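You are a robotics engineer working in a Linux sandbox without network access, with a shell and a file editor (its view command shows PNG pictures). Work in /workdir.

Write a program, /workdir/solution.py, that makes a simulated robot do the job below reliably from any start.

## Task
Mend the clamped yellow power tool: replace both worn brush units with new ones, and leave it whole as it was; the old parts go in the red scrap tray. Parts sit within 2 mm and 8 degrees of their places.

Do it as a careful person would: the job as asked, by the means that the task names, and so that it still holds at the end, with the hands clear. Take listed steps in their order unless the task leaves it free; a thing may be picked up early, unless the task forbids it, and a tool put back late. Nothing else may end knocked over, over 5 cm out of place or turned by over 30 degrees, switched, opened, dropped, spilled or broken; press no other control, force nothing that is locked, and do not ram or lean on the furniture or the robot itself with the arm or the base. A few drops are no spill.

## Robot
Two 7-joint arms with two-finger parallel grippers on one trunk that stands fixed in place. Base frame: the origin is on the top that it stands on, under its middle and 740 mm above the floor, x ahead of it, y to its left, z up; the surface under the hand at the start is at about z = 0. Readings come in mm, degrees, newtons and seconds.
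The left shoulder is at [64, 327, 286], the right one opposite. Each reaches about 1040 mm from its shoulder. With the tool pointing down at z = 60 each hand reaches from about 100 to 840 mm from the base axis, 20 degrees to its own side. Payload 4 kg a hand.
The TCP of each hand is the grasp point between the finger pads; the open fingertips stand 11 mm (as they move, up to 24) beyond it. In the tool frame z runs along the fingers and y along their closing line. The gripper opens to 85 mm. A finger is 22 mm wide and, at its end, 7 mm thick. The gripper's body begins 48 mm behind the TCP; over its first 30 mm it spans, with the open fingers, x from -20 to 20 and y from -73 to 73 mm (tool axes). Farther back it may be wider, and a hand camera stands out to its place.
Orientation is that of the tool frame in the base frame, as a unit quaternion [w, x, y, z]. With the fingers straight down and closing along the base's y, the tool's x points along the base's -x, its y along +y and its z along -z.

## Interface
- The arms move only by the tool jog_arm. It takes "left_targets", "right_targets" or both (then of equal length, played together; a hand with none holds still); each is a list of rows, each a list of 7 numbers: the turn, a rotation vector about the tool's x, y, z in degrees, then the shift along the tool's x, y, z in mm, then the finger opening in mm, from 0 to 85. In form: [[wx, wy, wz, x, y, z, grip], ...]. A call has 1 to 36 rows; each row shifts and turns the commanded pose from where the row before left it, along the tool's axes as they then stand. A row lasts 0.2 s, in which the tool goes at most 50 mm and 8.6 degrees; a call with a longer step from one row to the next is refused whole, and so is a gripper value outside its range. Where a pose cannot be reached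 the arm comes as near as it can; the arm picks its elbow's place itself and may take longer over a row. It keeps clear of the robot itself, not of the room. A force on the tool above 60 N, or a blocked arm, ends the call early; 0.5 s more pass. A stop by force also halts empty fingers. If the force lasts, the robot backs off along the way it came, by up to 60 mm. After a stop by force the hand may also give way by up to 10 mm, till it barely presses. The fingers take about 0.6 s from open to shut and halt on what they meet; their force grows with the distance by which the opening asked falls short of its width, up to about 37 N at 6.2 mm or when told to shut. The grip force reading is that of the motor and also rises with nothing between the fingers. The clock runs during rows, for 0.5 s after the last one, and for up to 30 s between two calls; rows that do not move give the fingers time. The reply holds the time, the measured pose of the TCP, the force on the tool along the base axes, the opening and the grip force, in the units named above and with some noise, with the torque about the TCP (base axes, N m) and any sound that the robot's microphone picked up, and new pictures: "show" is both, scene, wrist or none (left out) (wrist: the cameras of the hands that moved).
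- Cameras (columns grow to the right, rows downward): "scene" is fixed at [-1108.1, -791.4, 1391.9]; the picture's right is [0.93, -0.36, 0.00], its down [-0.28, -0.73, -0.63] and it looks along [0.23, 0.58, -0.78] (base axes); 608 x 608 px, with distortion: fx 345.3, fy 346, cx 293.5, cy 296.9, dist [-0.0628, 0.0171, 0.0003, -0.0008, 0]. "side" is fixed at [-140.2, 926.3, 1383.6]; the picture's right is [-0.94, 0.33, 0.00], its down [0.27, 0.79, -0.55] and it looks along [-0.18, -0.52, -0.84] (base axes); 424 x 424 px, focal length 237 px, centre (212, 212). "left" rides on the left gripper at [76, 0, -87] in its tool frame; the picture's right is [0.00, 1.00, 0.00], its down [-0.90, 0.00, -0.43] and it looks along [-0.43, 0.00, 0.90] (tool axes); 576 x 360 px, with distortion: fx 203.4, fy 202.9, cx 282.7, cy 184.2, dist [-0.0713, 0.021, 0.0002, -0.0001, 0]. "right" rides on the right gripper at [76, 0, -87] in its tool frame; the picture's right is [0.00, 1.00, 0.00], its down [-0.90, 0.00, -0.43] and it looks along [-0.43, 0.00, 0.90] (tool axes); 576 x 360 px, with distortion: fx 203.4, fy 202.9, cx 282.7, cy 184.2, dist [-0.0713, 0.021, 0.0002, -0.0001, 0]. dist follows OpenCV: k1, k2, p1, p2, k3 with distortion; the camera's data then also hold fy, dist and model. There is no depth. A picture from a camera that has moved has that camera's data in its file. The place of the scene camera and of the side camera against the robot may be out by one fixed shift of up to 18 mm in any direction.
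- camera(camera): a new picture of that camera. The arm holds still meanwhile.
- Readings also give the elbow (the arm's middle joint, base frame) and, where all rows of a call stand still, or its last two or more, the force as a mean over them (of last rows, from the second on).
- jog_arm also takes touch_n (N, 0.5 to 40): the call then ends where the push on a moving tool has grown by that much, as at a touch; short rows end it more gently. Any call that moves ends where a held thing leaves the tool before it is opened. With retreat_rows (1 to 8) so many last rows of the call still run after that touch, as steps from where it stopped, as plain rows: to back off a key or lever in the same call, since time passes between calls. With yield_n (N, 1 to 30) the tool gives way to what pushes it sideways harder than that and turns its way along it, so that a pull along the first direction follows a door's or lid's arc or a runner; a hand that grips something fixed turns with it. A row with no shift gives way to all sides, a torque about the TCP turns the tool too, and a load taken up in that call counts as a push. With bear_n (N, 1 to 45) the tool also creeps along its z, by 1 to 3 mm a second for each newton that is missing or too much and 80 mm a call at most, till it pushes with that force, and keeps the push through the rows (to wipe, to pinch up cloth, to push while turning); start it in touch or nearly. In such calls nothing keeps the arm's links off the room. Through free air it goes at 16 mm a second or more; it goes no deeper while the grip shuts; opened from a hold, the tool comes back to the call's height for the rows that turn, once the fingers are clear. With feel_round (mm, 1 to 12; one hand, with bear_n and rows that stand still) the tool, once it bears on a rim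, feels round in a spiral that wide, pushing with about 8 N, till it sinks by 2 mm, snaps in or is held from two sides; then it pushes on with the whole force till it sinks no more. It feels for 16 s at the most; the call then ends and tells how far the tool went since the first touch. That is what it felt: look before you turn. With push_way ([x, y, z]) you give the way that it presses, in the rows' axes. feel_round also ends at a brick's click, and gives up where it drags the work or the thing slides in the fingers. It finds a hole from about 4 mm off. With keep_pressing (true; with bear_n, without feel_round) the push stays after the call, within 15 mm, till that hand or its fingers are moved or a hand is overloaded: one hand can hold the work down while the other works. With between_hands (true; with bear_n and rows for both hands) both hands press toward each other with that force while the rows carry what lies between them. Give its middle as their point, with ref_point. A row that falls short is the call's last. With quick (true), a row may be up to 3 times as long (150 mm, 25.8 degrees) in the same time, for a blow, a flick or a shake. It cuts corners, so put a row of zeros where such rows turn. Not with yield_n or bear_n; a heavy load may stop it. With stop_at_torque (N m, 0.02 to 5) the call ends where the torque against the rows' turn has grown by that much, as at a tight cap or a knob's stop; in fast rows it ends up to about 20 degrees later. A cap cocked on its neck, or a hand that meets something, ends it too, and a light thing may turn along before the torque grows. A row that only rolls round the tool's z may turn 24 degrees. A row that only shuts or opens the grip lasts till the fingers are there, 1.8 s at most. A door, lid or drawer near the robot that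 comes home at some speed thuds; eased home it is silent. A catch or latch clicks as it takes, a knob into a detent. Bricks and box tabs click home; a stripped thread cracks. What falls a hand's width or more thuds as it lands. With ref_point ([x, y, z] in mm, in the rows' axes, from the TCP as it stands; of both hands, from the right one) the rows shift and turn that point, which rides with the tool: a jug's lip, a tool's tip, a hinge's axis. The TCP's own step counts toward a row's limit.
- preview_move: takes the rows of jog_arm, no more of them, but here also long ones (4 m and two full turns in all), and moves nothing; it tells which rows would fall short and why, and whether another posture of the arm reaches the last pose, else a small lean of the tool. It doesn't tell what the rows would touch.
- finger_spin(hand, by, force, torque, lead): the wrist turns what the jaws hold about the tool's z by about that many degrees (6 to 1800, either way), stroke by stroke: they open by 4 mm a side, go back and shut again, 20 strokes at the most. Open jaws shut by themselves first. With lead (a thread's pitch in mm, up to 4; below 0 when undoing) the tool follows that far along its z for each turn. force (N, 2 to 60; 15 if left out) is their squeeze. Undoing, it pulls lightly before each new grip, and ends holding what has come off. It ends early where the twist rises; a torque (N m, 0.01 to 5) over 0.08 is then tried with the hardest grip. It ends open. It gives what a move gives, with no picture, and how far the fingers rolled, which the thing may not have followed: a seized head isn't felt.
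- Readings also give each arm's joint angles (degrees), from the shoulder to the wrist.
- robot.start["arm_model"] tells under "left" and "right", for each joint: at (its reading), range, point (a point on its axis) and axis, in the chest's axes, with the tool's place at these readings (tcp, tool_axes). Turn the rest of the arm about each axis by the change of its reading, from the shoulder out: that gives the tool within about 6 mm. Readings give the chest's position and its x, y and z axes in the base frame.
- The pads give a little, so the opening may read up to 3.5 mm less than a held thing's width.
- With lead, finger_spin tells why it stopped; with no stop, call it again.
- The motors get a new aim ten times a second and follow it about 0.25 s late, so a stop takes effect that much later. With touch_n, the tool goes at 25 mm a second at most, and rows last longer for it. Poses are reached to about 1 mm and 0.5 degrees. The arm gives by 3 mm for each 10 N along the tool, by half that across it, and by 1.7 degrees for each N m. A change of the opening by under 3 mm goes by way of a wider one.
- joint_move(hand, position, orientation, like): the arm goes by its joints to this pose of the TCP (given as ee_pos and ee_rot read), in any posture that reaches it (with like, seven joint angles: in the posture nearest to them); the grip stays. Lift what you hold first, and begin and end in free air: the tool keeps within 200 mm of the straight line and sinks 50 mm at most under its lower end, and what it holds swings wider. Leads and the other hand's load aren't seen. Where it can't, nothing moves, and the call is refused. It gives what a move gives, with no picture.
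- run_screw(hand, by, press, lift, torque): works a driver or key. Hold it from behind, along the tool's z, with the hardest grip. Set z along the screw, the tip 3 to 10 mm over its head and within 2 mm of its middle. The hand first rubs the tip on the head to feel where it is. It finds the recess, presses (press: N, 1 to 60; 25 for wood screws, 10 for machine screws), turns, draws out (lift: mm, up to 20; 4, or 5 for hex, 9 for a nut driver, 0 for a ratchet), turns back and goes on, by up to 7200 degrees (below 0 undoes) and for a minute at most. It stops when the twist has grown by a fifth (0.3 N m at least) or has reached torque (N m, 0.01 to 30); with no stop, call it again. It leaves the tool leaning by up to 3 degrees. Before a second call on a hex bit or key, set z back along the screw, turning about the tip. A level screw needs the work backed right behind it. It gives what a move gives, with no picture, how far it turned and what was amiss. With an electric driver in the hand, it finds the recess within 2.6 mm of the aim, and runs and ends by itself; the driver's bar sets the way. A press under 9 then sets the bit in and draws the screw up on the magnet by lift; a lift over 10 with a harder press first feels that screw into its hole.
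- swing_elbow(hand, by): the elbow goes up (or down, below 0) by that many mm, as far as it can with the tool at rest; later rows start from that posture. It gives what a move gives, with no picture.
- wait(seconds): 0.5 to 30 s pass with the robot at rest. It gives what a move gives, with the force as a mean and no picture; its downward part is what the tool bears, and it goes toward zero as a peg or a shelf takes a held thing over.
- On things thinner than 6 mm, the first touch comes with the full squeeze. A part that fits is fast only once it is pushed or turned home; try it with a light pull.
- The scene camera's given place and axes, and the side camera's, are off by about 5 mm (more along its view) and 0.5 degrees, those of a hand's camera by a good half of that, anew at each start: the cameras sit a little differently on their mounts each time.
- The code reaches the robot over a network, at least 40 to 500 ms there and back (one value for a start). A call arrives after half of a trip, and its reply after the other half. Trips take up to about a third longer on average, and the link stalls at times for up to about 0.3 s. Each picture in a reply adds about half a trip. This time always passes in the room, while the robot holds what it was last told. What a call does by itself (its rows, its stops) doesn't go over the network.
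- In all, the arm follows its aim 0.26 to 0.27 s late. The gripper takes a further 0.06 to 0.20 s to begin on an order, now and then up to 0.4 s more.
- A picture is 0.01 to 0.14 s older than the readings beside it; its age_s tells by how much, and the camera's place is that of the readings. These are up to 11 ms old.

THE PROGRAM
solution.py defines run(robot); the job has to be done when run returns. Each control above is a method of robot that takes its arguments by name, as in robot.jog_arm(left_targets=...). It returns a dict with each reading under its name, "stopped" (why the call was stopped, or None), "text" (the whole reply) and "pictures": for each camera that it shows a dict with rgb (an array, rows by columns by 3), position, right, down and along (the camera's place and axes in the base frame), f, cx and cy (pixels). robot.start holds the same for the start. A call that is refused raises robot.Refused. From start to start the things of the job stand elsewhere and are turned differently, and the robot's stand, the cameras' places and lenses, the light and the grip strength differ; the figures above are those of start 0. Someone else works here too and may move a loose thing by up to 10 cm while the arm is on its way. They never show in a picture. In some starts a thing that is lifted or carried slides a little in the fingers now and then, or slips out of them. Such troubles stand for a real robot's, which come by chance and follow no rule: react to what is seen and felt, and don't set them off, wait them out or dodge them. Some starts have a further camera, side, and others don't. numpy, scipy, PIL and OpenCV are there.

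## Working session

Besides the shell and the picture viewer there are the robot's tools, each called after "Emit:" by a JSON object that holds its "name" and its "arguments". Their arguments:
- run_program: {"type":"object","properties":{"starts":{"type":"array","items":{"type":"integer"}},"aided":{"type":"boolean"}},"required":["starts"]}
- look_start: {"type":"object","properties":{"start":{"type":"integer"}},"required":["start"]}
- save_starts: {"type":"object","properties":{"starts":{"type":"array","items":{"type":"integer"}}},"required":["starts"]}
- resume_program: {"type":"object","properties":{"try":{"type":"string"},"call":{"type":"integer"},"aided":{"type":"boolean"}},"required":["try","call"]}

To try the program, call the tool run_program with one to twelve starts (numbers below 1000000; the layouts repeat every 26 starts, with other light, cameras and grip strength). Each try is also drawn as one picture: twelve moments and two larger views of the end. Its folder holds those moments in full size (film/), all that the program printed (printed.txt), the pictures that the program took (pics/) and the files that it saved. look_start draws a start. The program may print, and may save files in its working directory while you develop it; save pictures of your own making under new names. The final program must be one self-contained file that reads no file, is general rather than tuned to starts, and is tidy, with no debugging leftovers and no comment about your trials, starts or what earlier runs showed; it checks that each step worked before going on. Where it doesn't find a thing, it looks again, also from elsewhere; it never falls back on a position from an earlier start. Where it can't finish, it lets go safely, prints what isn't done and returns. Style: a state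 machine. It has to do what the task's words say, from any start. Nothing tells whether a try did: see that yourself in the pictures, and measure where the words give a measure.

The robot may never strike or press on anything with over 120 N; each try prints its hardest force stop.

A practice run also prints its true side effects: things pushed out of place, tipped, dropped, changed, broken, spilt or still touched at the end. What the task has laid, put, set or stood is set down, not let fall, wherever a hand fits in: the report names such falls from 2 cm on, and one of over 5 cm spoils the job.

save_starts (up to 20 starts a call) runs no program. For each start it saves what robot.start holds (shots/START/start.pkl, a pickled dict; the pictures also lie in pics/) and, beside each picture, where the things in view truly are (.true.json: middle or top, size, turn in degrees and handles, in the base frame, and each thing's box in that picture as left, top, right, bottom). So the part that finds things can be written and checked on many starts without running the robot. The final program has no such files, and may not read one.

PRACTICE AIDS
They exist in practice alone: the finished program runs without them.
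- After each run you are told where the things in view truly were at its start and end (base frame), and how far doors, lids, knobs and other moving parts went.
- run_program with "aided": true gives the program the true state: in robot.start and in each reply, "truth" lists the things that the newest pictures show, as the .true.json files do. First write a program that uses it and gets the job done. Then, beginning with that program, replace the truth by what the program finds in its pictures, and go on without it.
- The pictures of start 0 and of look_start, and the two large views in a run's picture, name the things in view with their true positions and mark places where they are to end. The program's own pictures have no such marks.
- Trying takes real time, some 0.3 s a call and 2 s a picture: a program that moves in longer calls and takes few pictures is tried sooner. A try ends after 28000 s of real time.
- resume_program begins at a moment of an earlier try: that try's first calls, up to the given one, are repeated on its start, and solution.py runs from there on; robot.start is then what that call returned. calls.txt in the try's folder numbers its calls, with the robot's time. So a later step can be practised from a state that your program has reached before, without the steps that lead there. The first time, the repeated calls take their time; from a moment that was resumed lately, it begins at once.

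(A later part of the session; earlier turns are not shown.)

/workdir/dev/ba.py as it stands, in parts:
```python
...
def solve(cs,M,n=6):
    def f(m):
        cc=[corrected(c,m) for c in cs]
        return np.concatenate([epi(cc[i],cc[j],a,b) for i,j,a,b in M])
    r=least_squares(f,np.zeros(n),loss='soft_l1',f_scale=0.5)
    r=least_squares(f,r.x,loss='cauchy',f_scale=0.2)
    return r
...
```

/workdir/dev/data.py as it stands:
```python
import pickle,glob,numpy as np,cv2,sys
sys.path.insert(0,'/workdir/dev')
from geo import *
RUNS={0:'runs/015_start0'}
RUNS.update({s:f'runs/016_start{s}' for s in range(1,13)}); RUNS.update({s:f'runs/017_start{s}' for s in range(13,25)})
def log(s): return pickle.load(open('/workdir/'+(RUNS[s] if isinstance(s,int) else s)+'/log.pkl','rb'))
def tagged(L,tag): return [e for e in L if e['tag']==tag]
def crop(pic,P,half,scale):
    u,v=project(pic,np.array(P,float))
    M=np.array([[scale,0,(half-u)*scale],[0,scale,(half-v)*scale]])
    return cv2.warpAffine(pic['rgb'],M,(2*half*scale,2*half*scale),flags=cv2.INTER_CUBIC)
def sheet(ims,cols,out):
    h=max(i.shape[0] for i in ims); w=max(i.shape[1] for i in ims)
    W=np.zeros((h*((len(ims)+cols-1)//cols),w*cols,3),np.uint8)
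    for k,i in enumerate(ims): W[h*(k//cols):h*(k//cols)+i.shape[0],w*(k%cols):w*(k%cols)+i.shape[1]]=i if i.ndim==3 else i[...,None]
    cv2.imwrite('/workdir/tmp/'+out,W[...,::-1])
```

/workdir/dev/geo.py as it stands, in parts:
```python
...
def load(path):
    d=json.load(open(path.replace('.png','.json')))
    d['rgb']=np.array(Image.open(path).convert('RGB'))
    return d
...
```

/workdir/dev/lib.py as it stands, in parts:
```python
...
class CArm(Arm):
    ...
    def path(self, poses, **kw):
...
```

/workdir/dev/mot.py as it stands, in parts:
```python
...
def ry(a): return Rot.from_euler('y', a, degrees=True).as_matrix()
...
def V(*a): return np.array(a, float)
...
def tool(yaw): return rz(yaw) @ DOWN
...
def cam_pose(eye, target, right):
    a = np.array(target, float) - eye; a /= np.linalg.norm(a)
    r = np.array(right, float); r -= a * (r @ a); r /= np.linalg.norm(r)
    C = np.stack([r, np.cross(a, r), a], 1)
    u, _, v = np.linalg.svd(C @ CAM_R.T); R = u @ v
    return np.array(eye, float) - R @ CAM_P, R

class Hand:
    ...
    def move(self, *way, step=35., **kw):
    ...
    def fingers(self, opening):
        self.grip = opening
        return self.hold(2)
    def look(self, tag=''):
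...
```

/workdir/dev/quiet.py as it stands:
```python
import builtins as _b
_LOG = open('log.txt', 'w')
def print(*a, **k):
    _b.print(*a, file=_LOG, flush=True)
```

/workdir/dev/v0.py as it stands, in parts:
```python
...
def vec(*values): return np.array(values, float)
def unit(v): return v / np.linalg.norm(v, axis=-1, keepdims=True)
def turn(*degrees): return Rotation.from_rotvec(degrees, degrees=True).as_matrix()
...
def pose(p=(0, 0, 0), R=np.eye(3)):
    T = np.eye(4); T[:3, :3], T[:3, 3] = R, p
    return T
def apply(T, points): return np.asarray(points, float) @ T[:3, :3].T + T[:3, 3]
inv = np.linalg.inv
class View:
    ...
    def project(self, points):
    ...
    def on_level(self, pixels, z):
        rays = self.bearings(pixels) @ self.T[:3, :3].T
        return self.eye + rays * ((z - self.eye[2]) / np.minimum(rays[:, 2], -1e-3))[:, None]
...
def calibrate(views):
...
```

View /workdir/tmp/m1.png

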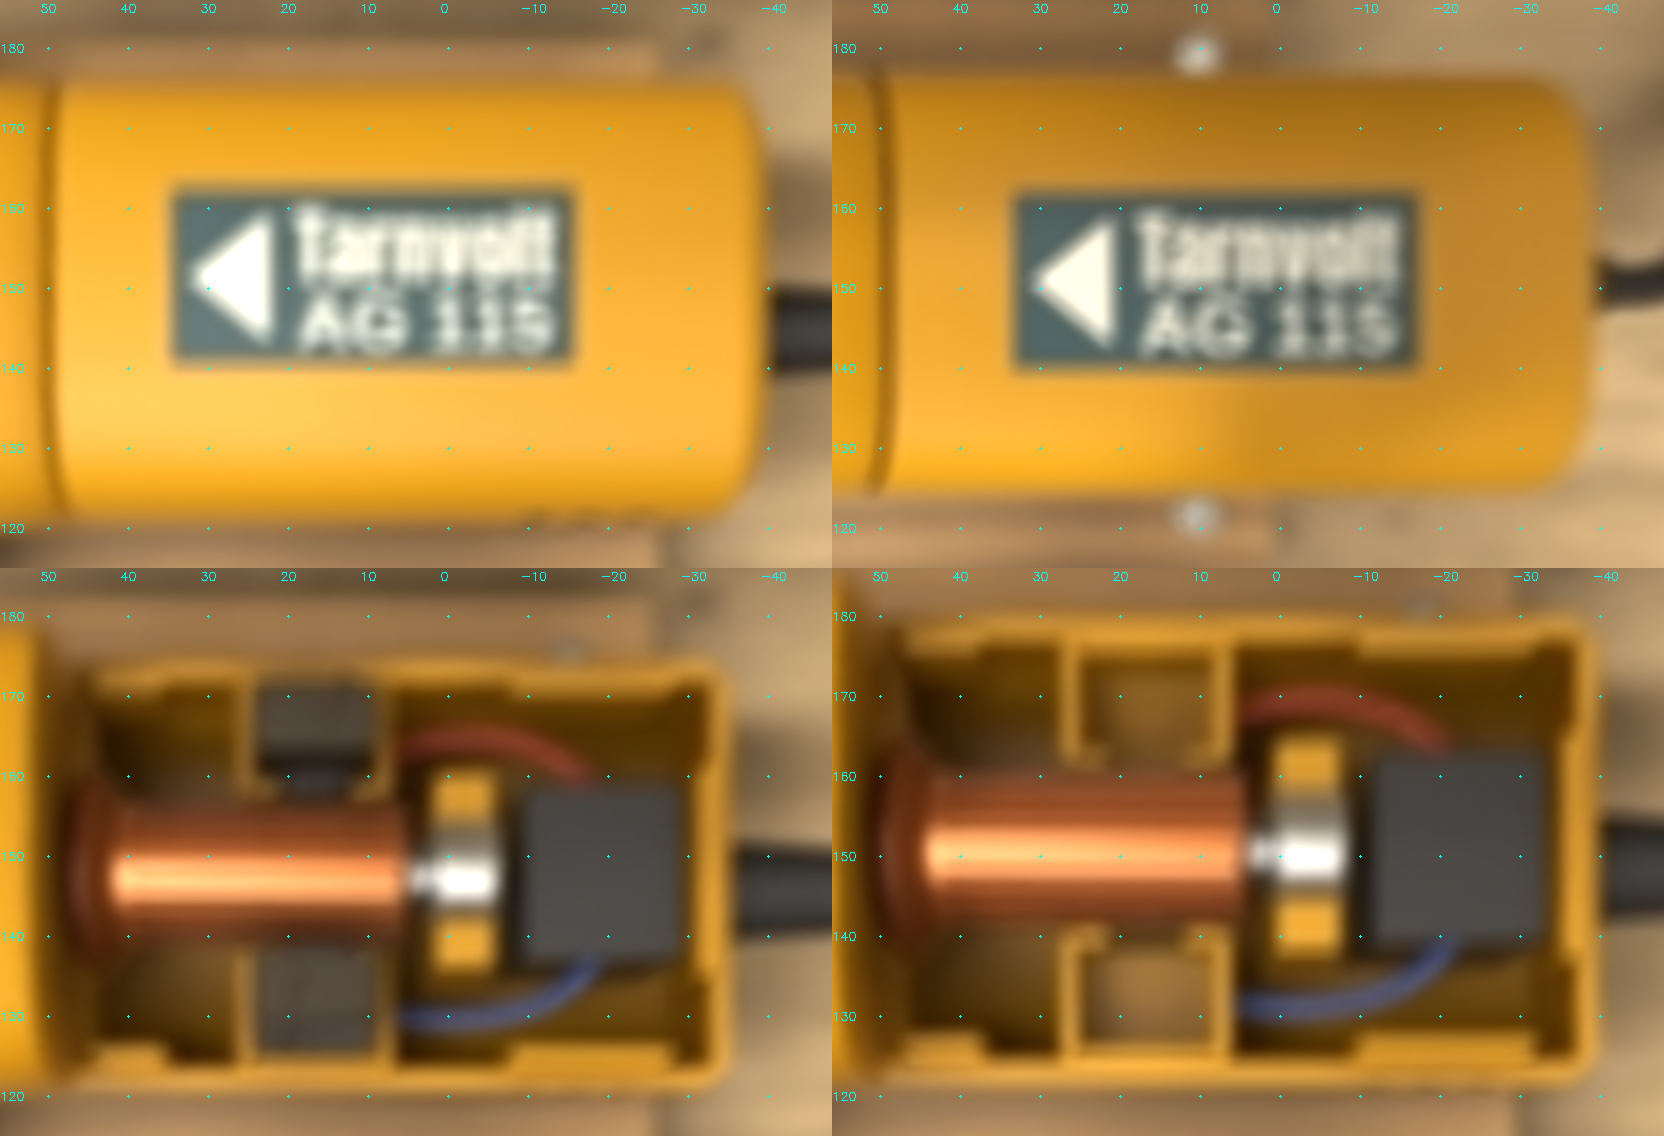

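```bash
cd /workdir; cat > dev/e12.py <<'E'
def run(robot):
    h = Hand(robot, 'right')
    h.move((V(230, -20, 300), tool(0))); h.look('survey')
    h.move((V(190, 10, 170), tool(0))); h.look('cal')
    h.move(cam_pose(V(190, -90, 240), V(151, 10, 40), V(0, 1, 0.6))); h.look('cal')
    h.move(cam_pose(V(230, 30, 240), V(170, 10, 40), V(0, 1, 0))); h.look('cal')
    h.move((V(151, -30, 170), tool(-90))); h.look('cal')
    h.move((V(111, 10, 170), tool(-180))); h.look('cal')
    h.move((V(151, -30, 170), tool(-90)))
    h.grip = 32
    h.move((V(130, 90, 170), tool(0)), V(70, 165, 150)); h.look('spares')
    c = V(25, 166, 17); R = tool(12); g = V(25, 166, 45) - R[:, 0] * 4
    h.move((g + V(0, 0, 20), R)); h.move(g, step=4, touch_n=4); h.fingers(5)
    h.move(g + V(0, 0, 40), V(40, 150, 130), (V(120, 60, 150), tool(0)), V(170, -100, 130), V(320, -280, 80), V(320, -280, 48))
    h.move(V(320, -280, 35), step=2, touch_n=3); h.fingers(85); h.move(V(320, -280, 100))
    c = V(317, -280, 12)
    for yaw in (0, -45, -90, -135, -180, -225):
        R = tool(yaw)
        h.move((c + V(0, 0, 60), R)); h.look('u')
        h.move((c + V(0, 0, 15), R)); h.look('u')
        Rt = R @ ry(-25)
        h.move((c + V(0, 0, 20), Rt)); h.look('u')
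        h.move((c + V(0, 0, 60), R))
    pickle.dump(h.log, open('log.pkl', 'wb'))
E
cat dev/quiet.py dev/mot.py dev/e12.py > solution.py
```

```text
(no output)
```

Emit:
{"name": "run_program", "arguments": {"starts": [1], "aided": true}}

```text
start 1: the program ran to its end; ended at 99 s after 64 calls; force stops 0; side effects: none; picture: runs/020_start1/film.png
truly, at the start (base frame, mm): tail cover middle [151.0, 5.0, 68.0], turned -90.0 degrees; scrap tray top [31.0, -210.0, 4.0], turned -93.0 degrees; grinder leaflet middle [439.0, 181.0, 133.0], turned -102.0 degrees; loose mains plug middle [427.0, -160.0, 12.0], turned -90.0 degrees; black mains lead middle [377.0, -194.0, 8.0]; stator middle [208.0, 645.0, 33.0], turned -90.0 degrees
truly, at the end (base frame, mm): new brush unit middle [317.0, -278.0, 13.0], turned -90.0 degrees; tail cover middle [151.0, 5.0, 68.0], turned -90.0 degrees; scrap tray top [31.0, -210.0, 4.0], turned -93.0 degrees; black mains lead middle [377.0, -194.0, 8.0]; loose mains plug middle [427.0, -160.0, 12.0], turned -90.0 degrees; battery cell middle [224.0, -428.0, 14.0], turned 0.0 degrees; battery cell middle [224.0, -467.0, 14.0], turned 0.0 degrees; battery cell middle [138.0, -428.0, 14.0], turned 180.0 degrees; battery cell middle [224.0, -506.0, 14.0], turned 180.0 degrees; battery cell middle [138.0, -467.0, 14.0], turned 180.0 degrees; cell rack middle [181.0, -505.0, 4.0], turned -90.0 degrees; battery cell middle [224.0, -545.0, 14.0], turned 0.0 degrees; battery cell middle [138.0, -506.0, 14.0], turned 0.0 degrees; red scrap tray middle [31.0, -210.0, 11.0], turned -93.0 degrees; battery cell middle [224.0, -584.0, 14.0], turned 0.0 degrees; battery cell middle [138.0, -545.0, 14.0],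 turned 0.0 degrees
```

```bash
cd /workdir; grep -v "T " runs/020_start1/log.txt | tail -25 | cut -c1-150; python3 - <<'E'
import sys; sys.path.insert(0,'/workdir/dev')
from data import *
L=log('runs/020_start1'); ims=[]
for e in tagged(L,'u'):
    t=min([t for t in e['truth'] if 'new' in t['name']],key=lambda t:t['centre'][1])
    ims.append(crop(e['pic'],t['centre'],28,5))
print(t)
sheet(ims,6,'m1.png')
E
```

```text
t44.4 aim [ 320. -280.  100.] err [0.5 0.5 1. ] [ 0.  -0.2 -0.1] f [-0.1 -0.4  0.7] open 84.8 0.1  
t46.0 aim [ 317. -280.   72.] err [0.2 0.9 0.8] [ 0.  -0.1 -0.1] f [-0.4  0.3  0.5] open 84.8 0.1  
t48.0 aim [ 317. -280.   27.] err [0.5 1.1 1.1] [ 0.  -0.1 -0.1] f [-0.2  0.6  0.4] open 84.8 0.1  
t49.8 aim [ 317. -280.   32.] err [ 2.4  1.6 -3.3] [-0.2 20.1 -0.2] f [-0.4 -0.7 -0.8] open 84.8 0.0  
t52.2 aim [ 317. -280.   72.] err [15.9  1.4 -5.7] [ 0.1 19.9  0.1] f [ 0.6 -0.2 -0.1] open 84.8 0.0  
t54.8 aim [ 317. -280.   72.] err [16.   1.1 -5.3] [ 0.2 19.9  0.1] f [ 0.1 -0.2 -0.3] open 84.8 0.1  
t56.8 aim [ 317. -280.   27.] err [-0.1  0.9 -2.6] [ 0.2 19.9  0.1] f [0.6 0.7 2.1] open 84.8 0.2  
t59.1 aim [ 317. -280.   32.] err [ 1.9  1.1 -3.6] [ 0.1 20.   0.2] f [-0.1  0.7 -0.4] open 84.8 0.0  
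t61.5 aim [ 317. -280.   72.] err [14.7  0.9 -5.8] [-0.2 19.9  0.1] f [ 0.1  0.7 -1. ] open 84.8 0.0  
t64.1 aim [ 317. -280.   72.] err [15.   2.9 -6.4] [ 0.1 20.1  0.2] f [0.9 0.6 0.5] open 84.8 0.1  
t66.0 aim [ 317. -280.   27.] err [ 2.   2.1 -1.7] [ 0.2 19.7  0.3] f [1.9 0.5 3.2] open 85.7 1.9  
t68.3 aim [ 317. -280.   32.] err [ 2.4  1.6 -2.8] [-0.2 19.5  0. ] f [ 0.5 -0.1  3. ] open 85.1 0.9  
t70.7 aim [ 317. -280.   72.] err [15.4  2.8 -5.3] [ 0.2 20.   0.2] f [0.7 0.1 0.7] open 84.9 0.1  
t73.5 aim [ 317. -280.   72.] err [15.5  2.4 -5.7] [ 0.  20.1  0. ] f [ 0.1  0.6 -0.7] open 84.9 0.1  
t75.4 aim [ 317. -280.   27.] err [ 1.8  1.1 -1.8] [-0.  20.2  0. ] f [ 0.   0.7 -0.2] open 84.9 0.1  
t77.8 aim [ 317. -280.   32.] err [ 1.1  2.6 -2.8] [-0.2 19.9  0.2] f [ 0.6  0.8 -0.6] open 84.9 0.0  
t80.1 aim [ 317. -280.   72.] err [15.6  1.8 -6. ] [-0.1 20.1  0. ] f [ 0.1 -0.3  0.1] open 84.9 0.1  
t82.8 aim [ 317. -280.   72.] err [15.7  1.7 -6.7] [-0.  20.   0.3] f [-0.5  0.  -0.4] open 84.9 0.0  
t84.7 aim [ 317. -280.   27.] err [-0.9  1.3 -3.4] [-0.  20.   0.3] f [-0.6  0.   0. ] open 84.9 0.0  
t87.0 aim [ 317. -280.   32.] err [ 2.9  1.8 -4. ] [-0.2 19.8  0.2] f [ 0.1 -0.6 -0.1] open 84.9 0.0  
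t89.4 aim [ 317. -280.   72.] err [15.5  1.2 -6.7] [ 0.  20.3 -0.1] f [-0.1 -0.5  0.3] open 84.9 0.1  
t92.0 aim [ 317. -280.   72.] err [15.6  2.  -6.1] [-0.3 19.8  0.4] f [-0.5 -0.1 -0.6] open 84.9 0.0  
t93.9 aim [ 317. -280.   27.] err [-0.1  1.7 -2.9] [ 0.1 19.8  0.1] f [-0.9  0.6  3.9] open 85.2 0.8  
t96.3 aim [ 317. -280.   32.] err [ 2.5  1.6 -3.5] [-0.2 20.1  0.2] f [ 0.1 -0.6  0.8] open 85.0 0.0  
t98.7 aim [ 317. -280.   72.] err [16.   1.4 -5.7] [ 0.1 20.1 -0. ] f [-0.3 -0.6 -0.3] open 85.0 0.0  
{'name': 'new brush unit', 'centre': [317.0, -278.0, 13.0], 'size': [16.0, 15.0, 25.0], 'yaw': -90.0, 'tilt': 0, 'foot_top_z': [0.0, 25.0]}
```

View /workdir/tmp/m1.png

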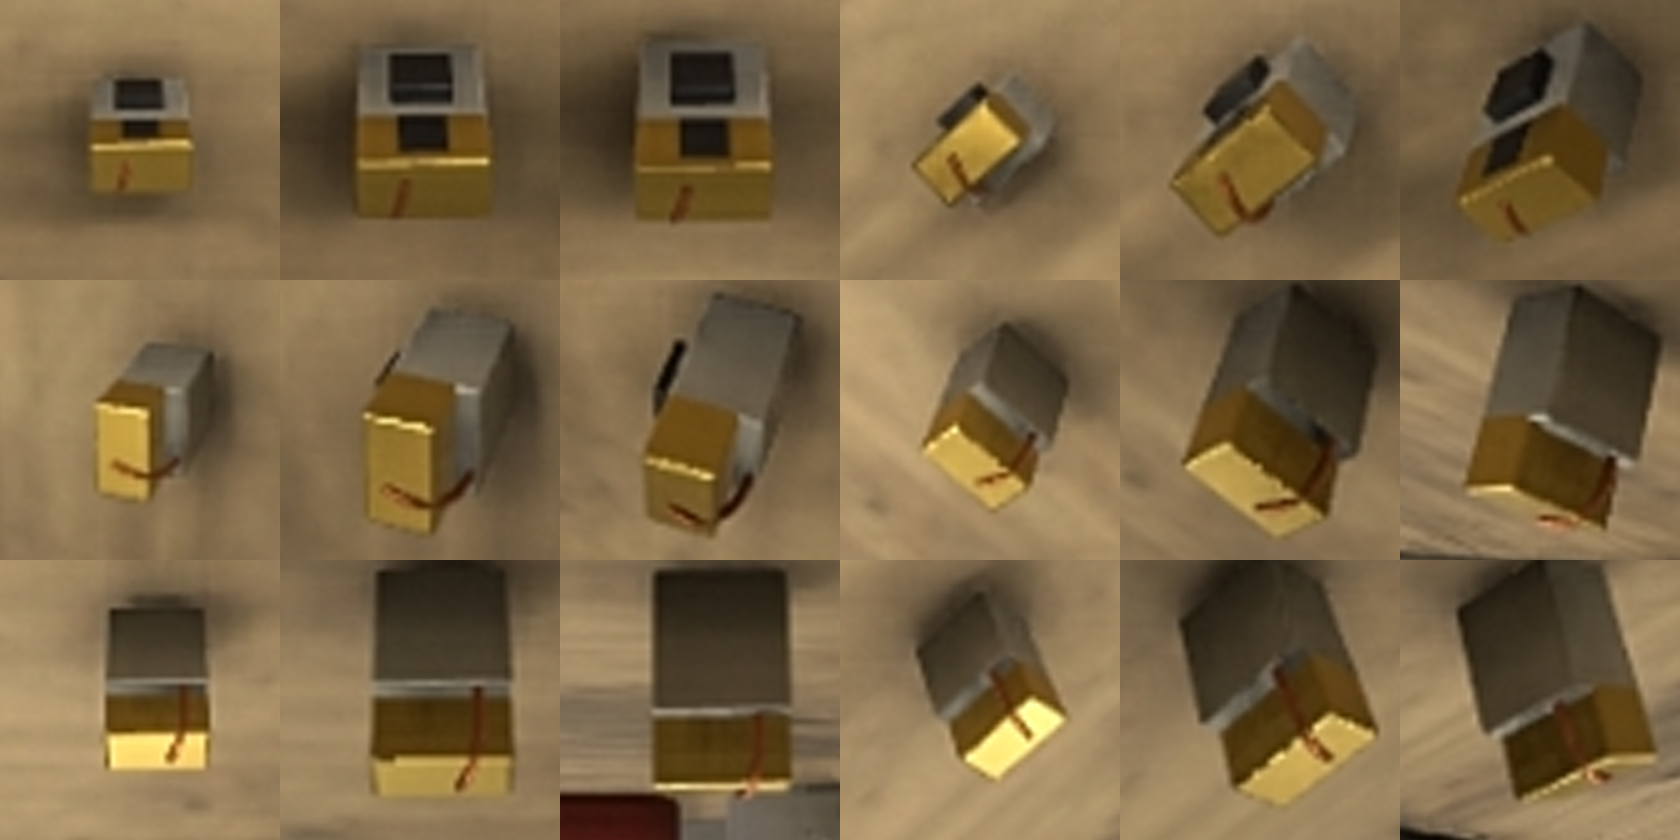

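```bash
cd /workdir; cat > dev/v1.py <<'E'
import functools
from v0 import *

class Shape:
    """A thing made of boxes, each given by its low and high corner in the thing's own frame."""
    def __init__(self, *boxes):
        self.boxes = [(vec(*low), vec(*high)) for low, high in boxes]
        self.corners = np.array([c for box in self.boxes for c in itertools.product(*zip(*box))])

    def faces(self, eye):
        """The faces that an eye at this place sees, box by box from the back to the front."""
        def order(a, b):
            (low_a, high_a), (low_b, high_b) = self.boxes[a], self.boxes[b]
            gaps = np.r_[low_b - high_a, low_a - high_b]
            k = int(np.argmax(gaps))
            return np.sign(high_a[k] - eye[k] if k < 3 else eye[k - 3] - high_b[k - 3])
        layers = []
        for index in sorted(range(len(self.boxes)), key=functools.cmp_to_key(order)):
            low, high = self.boxes[index]
            quads = []
            for axis in range(3):
                u, v = (axis + 1) % 3, (axis + 2) % 3
                if not low[axis] <= eye[axis] <= high[axis] and min((high - low)[[u, v]]) > 0.1:
                    quad = np.tile(np.clip(eye, low, high), (4, 1))
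                    quad[:, u], quad[:, v] = (low[u], high[u], high[u], low[u]), (low[v], low[v], high[v], high[v])
                    quads.append(quad if eye[axis] < low[axis] else quad[::-1])
            if quads: layers.append((index, np.array(quads)))
        return layers

    def paint(self, view, T, pixels, blur, layers=None):
        """How much of each pixel each face fills; also the box that each face belongs to."""
        layers = layers or self.faces(apply(inv(T), view.eye))
        quads = view.project(apply(T, np.concatenate([quads for _, quads in layers])))
        along = unit(np.roll(quads, -1, 1) - quads + 1e-9)
        inward = np.stack([-along[..., 1], along[..., 0]], -1)
        inside = ndtr((inward @ pixels.T - (inward * quads).sum(-1)[..., None]) / blur)
        fill = np.clip(inside[:, :2] + inside[:, 2:] - 1, 0, 1).prod(1)
        first = 0
        for _, quads in layers:
            fill[:first] *= np.clip(1 - fill[first:first + len(quads)].sum(0), 0, 1)
            first += len(quads)
        return fill.T, np.array([index for index, quads in layers for _ in quads])

class Patch:
    """The pixels of one view round a thing, explained as flat-coloured faces before a smooth background."""
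    def __init__(self, view, shape, T, margin=4., colours=None):
        self.view, self.shape = view, shape
        self.layers = shape.faces(apply(inv(T), view.eye))
        corners = view.project(apply(T, shape.corners))
        size = np.array(view.rgb.shape[1::-1])
        low = np.clip(corners.min(0) - margin - 2, 0, size).astype(int)
        high = np.clip(corners.max(0) + margin + 3, 0, size).astype(int)
        grid = np.mgrid[low[0]:high[0], low[1]:high[1]].reshape(2, -1).T
        filled = shape.paint(view, T, grid, abs(margin), self.layers)[0].sum(1)
        self.pixels = grid[filled > (0.16 if margin > 0 else 0.84)]
        rgb = view.rgb[self.pixels[:, 1], self.pixels[:, 0]].astype(float)
        self.rgb = rgb
        if colours is None:
            around = view.rgb[grid[:, 1], grid[:, 0]][filled < 0.3]
            shade = unit(np.median(around, 0) + 1.) if margin > 0 else np.zeros(3)
            colours = np.eye(3) - 0.6 * np.outer(shade, shade)
        self.values = rgb @ colours
        self.ramp = np.c_[np.ones(len(rgb)), (self.pixels - self.pixels.mean(0)) / 20]

    def explain(self, T, blur, shape=None):
        layers = self.layers if shape is None else shape.faces(apply(inv(T), self.view.eye))
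        fill, owner = (shape or self.shape).paint(self.view, T, self.pixels, blur, layers)
        boxes = fill @ np.eye(len(self.shape.boxes))[owner]
        A = np.c_[boxes, (1 - fill.sum(1))[:, None] * self.ramp, fill]
        ridge = np.r_[np.full(A.shape[1] - len(owner), 1e-3), np.full(len(owner), 2.)]
        colours = np.linalg.solve(A.T @ A + np.diag(ridge), A.T @ self.values)
        return (A @ colours - self.values).ravel(), boxes
E
cat > dev/c4.py <<'E'
import sys,time; sys.path.insert(0,'/workdir/dev')
from data import log,tagged,sheet,pickle
from v1 import *
L=log('runs/020_start1'); m,n=calibrate([View(e['pic']) for e in L[:6]]); print(m,n)
vs=[View(e['pic'],m) for e in tagged(L,'u')]
def shape(d):
    hb,w,cap,cz,cw,pw,p0,kx,kw,k0,k1,H=d
    return Shape(((-hb,-w,-H),(hb,w,-cz)),((hb-cap,-cw,-cz),(hb,cw,0)),((hb,-pw,-cz),(hb+0.01,pw,-p0)),((hb,-kw,-k1),(hb+kx,kw,-k0)))
d0=vec(6,8,8,9,8,3,1,3,4,13,19,25)
x=np.r_[318.5,-278,25,180,0.7,d0]
def T_(x): return pose(x[:3],turn(0,0,x[3]))
for it in range(3):
    ps=[Patch(v,shape(x[5:]),T_(x),4) for v in vs]
    f=lambda x:np.concatenate([p.explain(T_(x),x[4],shape(x[5:]))[0] for p in ps])
    t=time.time(); r=least_squares(f,x,loss='soft_l1',f_scale=6,max_nfev=12); x=r.x
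    print(np.round(x,2),np.sqrt((r.fun**2).mean()),time.time()-t)
ims=[]
for v in vs:
    T=T_(x); S=shape(x[5:]); c=v.project(apply(T,[0,0,-12])); k=5
    M=np.array([[k,0,(28-c[0])*k],[0,k,(28-c[1])*k]]); im=cv2.warpAffine(v.rgb,M,(280,280),flags=cv2.INTER_CUBIC)
    for i,qs in S.faces(apply(inv(T),v.eye)):
        for q in qs: cv2.polylines(im,[((v.project(apply(T,q))@M[:,:2].T+M[:,2])*16).astype(np.int32)],True,(0,255,255),1,cv2.LINE_AA,4)
    ims.append(im)
sheet(ims,6,'m1.png')
E
python3 dev/c4.py
```

```text
[-2.05348428  0.32166788 -3.29448132 -0.05801075  0.09001941  0.30400018] 715
[ 318.35 -279.03   24.5   181.63    0.62    5.89    7.75    8.3     7.99
    7.79    2.97    1.19    2.66    3.9    10.87   18.23   28.02] 6.094916028937414 5.809645414352417
[ 318.39 -279.03   24.5   181.75    0.62    5.92    7.66    8.3     7.98
    7.79    2.97    1.2     2.67    3.91   10.89   18.24   27.22] 6.179187272459592 5.839927673339844
[ 318.38 -279.03   24.5   181.74    0.61    5.92    7.65    8.3     7.99
    7.79    2.97    1.2     2.67    3.91   10.88   18.24   27.18] 6.188281608915605 5.8045055866241455
```

View /workdir/tmp/m1.png

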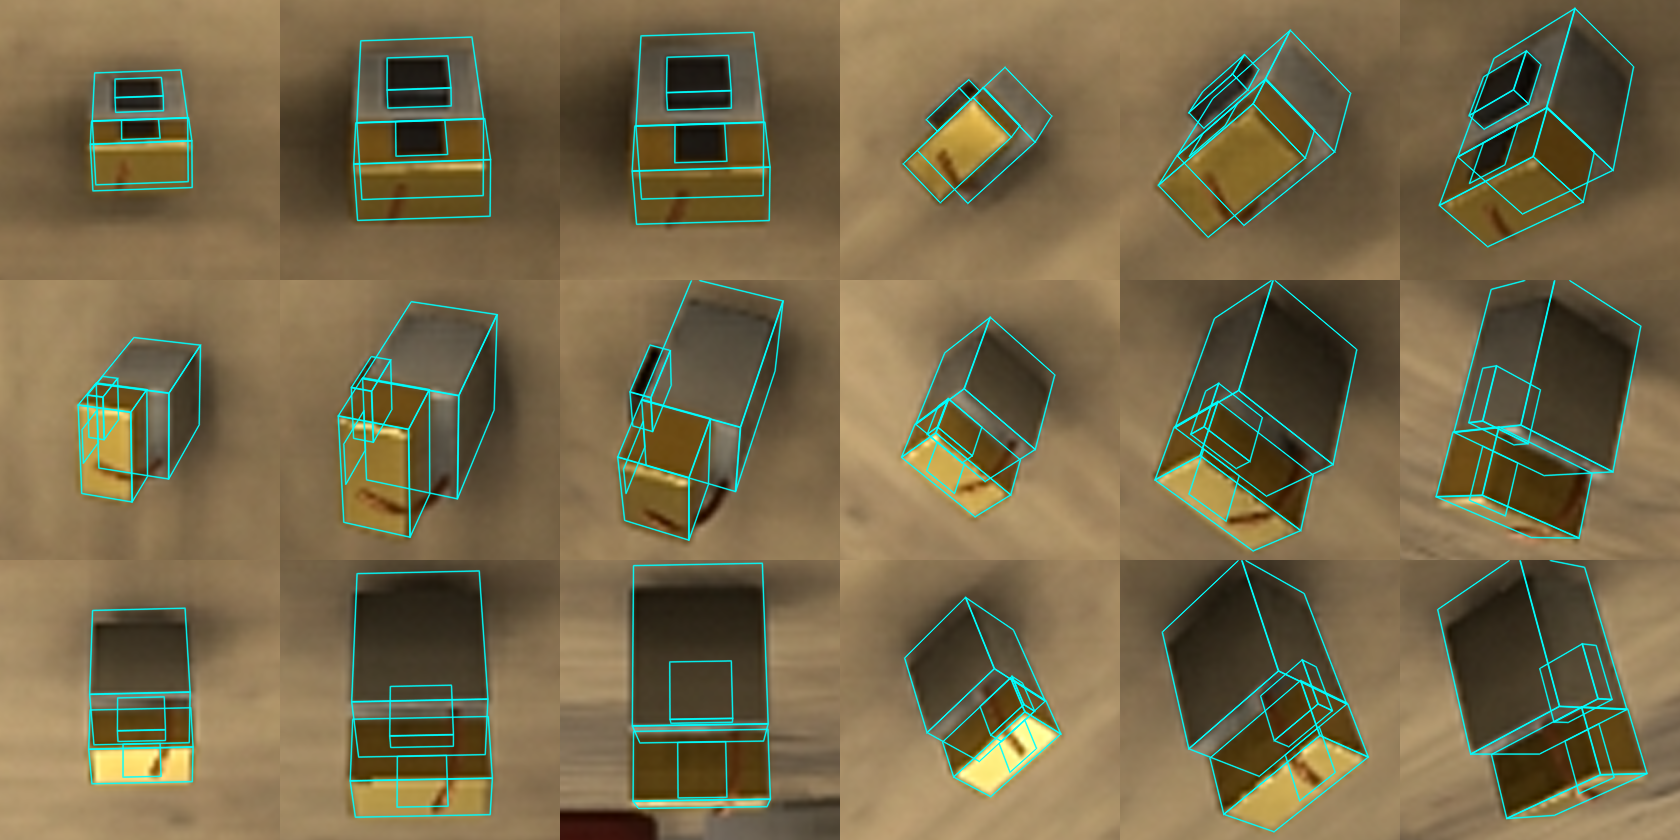

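```bash
cd /workdir; cat > dev/v2.py <<'E'
from v1 import *

def tones(rgb):
    """Brightness, yellowness and redness on a log scale, so that the light only adds a constant."""
    return (np.log(np.asarray(rgb, np.float32) + 12) @ vec((0.2, 0.5, 1), (0.2, 0.5, -1), (0.2, -1, 0))).astype(np.float32)

class Kind(Shape):
    def __init__(self, *parts):
        super().__init__(*[part[:2] for part in parts])
        self.rgb = np.array([part[2] for part in parts], float)
        self.middle = (self.corners.min(0) + self.corners.max(0)) / 2
    def resting(self, R, x, y, floor):
        """The pose in which it lies on the floor, turned by R, with its middle over (x, y)."""
        mid = R @ self.middle
        return pose((x - mid[0], y - mid[1], floor - (self.corners @ R[2]).min()), R)

BENCH = vec(150, 125, 88)
BRASS, GREY, BLACK, SOOT = (165, 128, 42), (112, 108, 100), (38, 38, 38), (58, 54, 50)
NEW = Kind(((-6, -7.8, -24.5), (6, 7.8, -8), GREY), ((-2.3, -7.8, -8), (6, 7.8, 0), BRASS),
           ((6, -3, -8), (6.01, 3, -1.2), BLACK), ((6, -3.9, -18.2), (8.7, 3.9, -10.9), BLACK))
WORN = Kind(((-6, -7.8, -24.5), (6, 7.8, -8), SOOT), ((-2.3, -7.8, -8), (6, 7.8, 0), SOOT))
YELLOW = (205, 145, 30)
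COVER = Kind(((-44.5, -27, -24.5), (44.5, 27, -0.03), YELLOW), ((-21, -11, -0.03), (29, 11, -0.02), (65, 82, 80)),
             ((-18, -9, -0.02), (14, 9, -0.01), (165, 168, 155)), ((17, -4, -0.02), (24, 4, -0.01), (235, 230, 210)))
LABEL = Shape(((-21, -11, -0.01), (29, 11, 0)))
UPRIGHT = [np.eye(3)]
TUMBLED = [turn(90, 0, 0), turn(-90, 0, 0), turn(0, 90, 0), turn(0, -90, 0), turn(180, 0, 0)]

def match(view, kind, stances, spot, reach, yaws=range(0, 360, 15)):
    """The resting poses within reach of a spot on a floor that look most like the picture, the best first."""
    ring = spot + reach * vec((1, 0, 0), (0, 1, 0), (-1, 0, 0), (0, -1, 0))
    play = np.abs(view.project(ring) - view.project(spot)).max(0)
    span = np.ptp(view.project(spot + kind.corners), axis=0).max()
    step = max(1, int(span / 26))
    height, width = np.array(view.rgb.shape[:2]) // step
    scene = tones(cv2.resize(view.rgb[:height * step, :width * step], (width, height), interpolation=cv2.INTER_AREA))
    hits = []
    for stance, yaw in itertools.product(stances, yaws):
        T = kind.resting(turn(0, 0, yaw) @ stance, *spot)
        corners = view.project(apply(T, kind.corners)) / step
        border = max(2.5, 0.12 * span / step)
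        low, high = np.floor(corners.min(0) - border).astype(int), np.ceil(corners.max(0) + border).astype(int)
        start = np.maximum(low - play / step, 0).astype(int)
        stop = np.minimum(high + play / step, (width, height)).astype(int)
        if (stop - start < high - low).any(): continue
        grid = np.mgrid[low[1]:high[1], low[0]:high[0]][::-1].reshape(2, -1).T
        fill, owner = kind.paint(view, T, grid * step + (step - 1) / 2, 0.4 + 0.5 * step)
        picture = fill @ kind.rgb[owner] + (1 - fill.sum(1))[:, None] * BENCH
        likeness = cv2.matchTemplate(scene[start[1]:stop[1], start[0]:stop[0]], tones(picture).reshape(*(high - low)[::-1], 3), cv2.TM_CCOEFF_NORMED)
        middle = apply(T, kind.middle)
        for _ in range(2):
            _, score, _, at = cv2.minMaxLoc(likeness)
            moved = view.on_level(view.project(middle) + (start + at - low) * step, middle[2])[0]
            hits.append((score, pose(T[:3, 3] + moved - middle, T[:3, :3])))
            cv2.circle(likeness, at, int(0.7 * span / step), -1, -1)
    return sorted(hits, key=lambda hit: -hit[0])

def distinct(hits, kind, apart):
    kept = []
    for score, T in sorted(hits, key=lambda hit: -hit[0]):
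        if all(np.linalg.norm(apply(T, kind.middle) - apply(other, kind.middle)) > apart for _, other in kept):
            kept.append((score, T))
    return kept

def scan(view, kind, stances, floor):
    hits = []
    for pixel in itertools.product(range(40, 560, 62), range(30, 200, 55)):
        spot = view.on_level(pixel, floor)[0]
        far = np.linalg.norm(spot - view.eye)
        if far < 1.7 * (view.eye[2] - floor):
            hits += match(view, kind, stances, spot, 0.19 * far, range(0, 360, 20))
    return distinct([hit for hit in hits if hit[0] > 0.4], kind, 20)

def fit(views, shape, T, free, margin=4., colours=None, rounds=2):
    """Refines a pose. free gives the expected error of each of x, y, z and the three turns, in the thing's axes."""
    free = np.array(free, float)
    used = np.flatnonzero(free)
    def placed(x):
        change = np.zeros(6); change[used] = x[:-1]
        return T @ pose(change[:3], turn(*change[3:]))
    x = np.r_[np.zeros(len(used)), 1.]
    for _ in range(rounds):
        patches = [patch for patch in (Patch(view, shape, placed(x), margin, colours) for view in views) if len(patch.pixels) > 30]
        def misfit(x):
            return np.concatenate([patch.explain(placed(x), x[-1])[0] for patch in patches] + [12 * x[:-1] / free[used]])
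        x = least_squares(misfit, x, bounds=(np.r_[np.full(len(used), -np.inf), 0.45], np.r_[np.full(len(used), np.inf), 2.]), loss='soft_l1', f_scale=8., ftol=1e-4, max_nfev=20).x
    left = sum((patch.explain(placed(x), x[-1])[0] ** 2).sum() for patch in patches)
    total = sum(((patch.values - patch.ramp @ np.linalg.lstsq(patch.ramp, patch.values, rcond=None)[0]) ** 2).sum() for patch in patches)
    return placed(x), 1 - left / total
E
cat > dev/c5.py <<'E'
import sys,time; sys.path.insert(0,'/workdir/dev')
from data import log,tagged,sheet,pickle
from v2 import *
M=pickle.load(open('/workdir/tmp/cal.pkl','rb'))
def yaw(T): return np.degrees(np.arctan2(T[1,0],T[0,0]))
def upose(t):
    R=turn(0,0,t['yaw']-90); return pose(vec(*t['centre'][:2],t['foot_top_z'][1])-R[:,0]*1.5,R)
if __name__=='__main__':
  for s in range(25):
    L=log(s); m=M[s][0]; t0=time.time()
    v=View(L[0]['pic']); hits=scan(v,COVER,UPRIGHT,56.)
    t1=time.time()
    vs=[View(e['pic'],m) for e in L[1:7]]
    T=match(vs[0],COVER,UPRIGHT,np.r_[hits[0][1][:2,3],56],25,np.arange(-20,21,5)+yaw(hits[0][1]))[0]
    T1,q=fit(vs,LABEL,T[1],(5,5,5,0,0,5),5,vec((1,),(0,),(-1,)))
    print(s,[(round(sc,2),np.round(T[:2,3]).tolist(),round(yaw(T))) for sc,T in hits[:3]],'%.1fs'%(t1-t0),round(T[0],2),np.round(T1[:3,3],2),'%.2f q%.3f'%(yaw(T1),q),'%.1fs'%(time.time()-t1),flush=True)
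E
python3 dev/c5.py
```

```text
0 [(0.68, [148.0, 12.0], -80), (0.45, [154.0, 148.0], 0), (0.42, [144.0, 92.0], 100)] 1.9s 0.7 [149.89  13.43  82.41] -90.00 q0.980 0.2s
1 [(0.68, [152.0, 12.0], -80), (0.46, [156.0, 132.0], 0), (0.44, [155.0, 107.0], -80)] 1.8s 0.69 [151.09  12.26  82.54] -90.10 q0.971 0.2s
2 [(0.7, [156.0, 14.0], -80), (0.49, [156.0, 134.0], 0), (0.46, [155.0, 109.0], -80)] 1.8s 0.7 [150.98  14.73  82.58] -90.05 q0.982 0.2s
3 [(0.68, [153.0, 12.0], -80), (0.46, [157.0, 138.0], 180), (0.45, [156.0, 111.0], -80)] 1.7s 0.7 [151.74  12.89  82.66] -90.03 q0.974 0.1s
4 [(0.7, [157.0, 12.0], -80), (0.48, [157.0, 134.0], 0), (0.47, [156.0, 106.0], -80)] 1.7s 0.7 [152.1   12.91  82.37] -89.98 q0.989 0.2s
5 [(0.68, [153.0, 13.0], -80), (0.47, [157.0, 136.0], 180), (0.46, [156.0, 107.0], -80)] 1.9s 0.71 [151.61  14.17  82.52] -89.92 q0.979 0.1s
6 [(0.63, [152.0, 6.0], -80), (0.48, [316.0, -52.0], 80), (0.46, [154.0, 105.0], -80)] 1.8s 0.63 [150.6   12.56  82.63] -89.94 q0.976 0.2s
7 [(0.69, [157.0, 13.0], -80), (0.47, [156.0, 108.0], -80), (0.46, [157.0, 133.0], 0)] 1.8s 0.71 [152.27  13.83  82.64] -89.91 q0.971 0.1s
8 [(0.69, [153.0, 8.0], -80), (0.46, [152.0, 101.0], -80), (0.44, [159.0, 130.0], 0)] 1.8s 0.73 [151.91  13.48  82.68] -90.21 q0.964 0.1s
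9 [(0.67, [151.0, 9.0], -80), (0.45, [155.0, 136.0], -160), (0.44, [154.0, 112.0], -80)] 1.7s 0.72 [149.81  14.23  82.41] -90.15 q0.972 0.2s
10 [(0.69, [157.0, 7.0], -80), (0.47, [157.0, 131.0], 180), (0.45, [156.0, 101.0], -80)] 1.8s 0.7 [151.64  12.37  82.69] -89.83 q0.970 0.2s
11 [(0.69, [151.0, 13.0], -80), (0.46, [157.0, 137.0], 0), (0.45, [150.0, 106.0], -80)] 1.8s 0.71 [150.12  13.16  82.76] -89.84 q0.983 0.2s
12 [(0.68, [152.0, 8.0], -80), (0.45, [151.0, 106.0], -80), (0.44, [157.0, 137.0], 0)] 1.8s 0.7 [150.16  13.52  82.45] -89.95 q0.985 0.2s
13 [(0.68, [158.0, 12.0], -80), (0.47, [157.0, 106.0], -80), (0.46, [158.0, 134.0], 0)] 1.9s 0.68 [151.92  12.51  82.87] -90.04 q0.977 0.2s
14 [(0.69, [152.0, 14.0], -80), (0.45, [157.0, 140.0], 0), (0.44, [151.0, 112.0], -80)] 1.8s 0.71 [151.11  14.75  82.39] -90.08 q0.984 0.2s
15 [(0.69, [155.0, 14.0], -80), (0.47, [154.0, 136.0], 0), (0.45, [153.0, 108.0], -80)] 1.8s 0.7 [149.64  14.29  82.46] -89.75 q0.980 0.2s
16 [(0.69, [156.0, 14.0], -80), (0.48, [155.0, 135.0], 180), (0.46, [154.0, 108.0], -80)] 1.7s 0.7 [150.5   12.77  82.54] -89.99 q0.978 0.2s
17 [(0.68, [155.0, 14.0], -80), (0.45, [160.0, 138.0], 0), (0.44, [153.0, 108.0], -80)] 1.8s 0.7 [152.02  13.95  82.34] -90.14 q0.968 0.1s
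18 [(0.68, [154.0, 14.0], -80), (0.45, [159.0, 141.0], 0), (0.45, [152.0, 112.0], -80)] 1.8s 0.71 [151.85  14.31  82.71] -89.86 q0.976 0.2s
19 [(0.69, [152.0, 17.0], -80), (0.46, [160.0, 140.0], 0), (0.45, [151.0, 111.0], -80)] 2.0s 0.71 [150.08  13.66  82.78] -89.95 q0.973 0.2s
20 [(0.68, [151.0, 16.0], -80), (0.47, [154.0, 111.0], -80), (0.44, [335.0, 44.0], 100)] 1.8s 0.69 [150.43  13.21  82.7 ] -89.96 q0.987 0.2s
21 [(0.68, [155.0, 13.0], -80), (0.47, [155.0, 139.0], 180), (0.45, [154.0, 112.0], -80)] 1.7s 0.7 [150.81  14.29  82.38] -89.89 q0.975 0.2s
22 [(0.68, [152.0, 11.0], -80), (0.45, [157.0, 141.0], 0), (0.45, [150.0, 109.0], -80)] 1.7s 0.7 [151.07  12.54  82.69] -90.03 q0.959 0.2s
23 [(0.69, [151.0, 11.0], -80), (0.44, [155.0, 137.0], 180), (0.44, [154.0, 110.0], -80)] 2.3s 0.7 [149.56  13.05  82.8 ] -90.02 q0.978 0.2s
24 [(0.68, [156.0, 18.0], -80), (0.47, [155.0, 139.0], 180), (0.44, [154.0, 112.0], -80)] 2.5s 0.69 [150.05  14.16  82.68] -89.99 q0.976 0.3s
```

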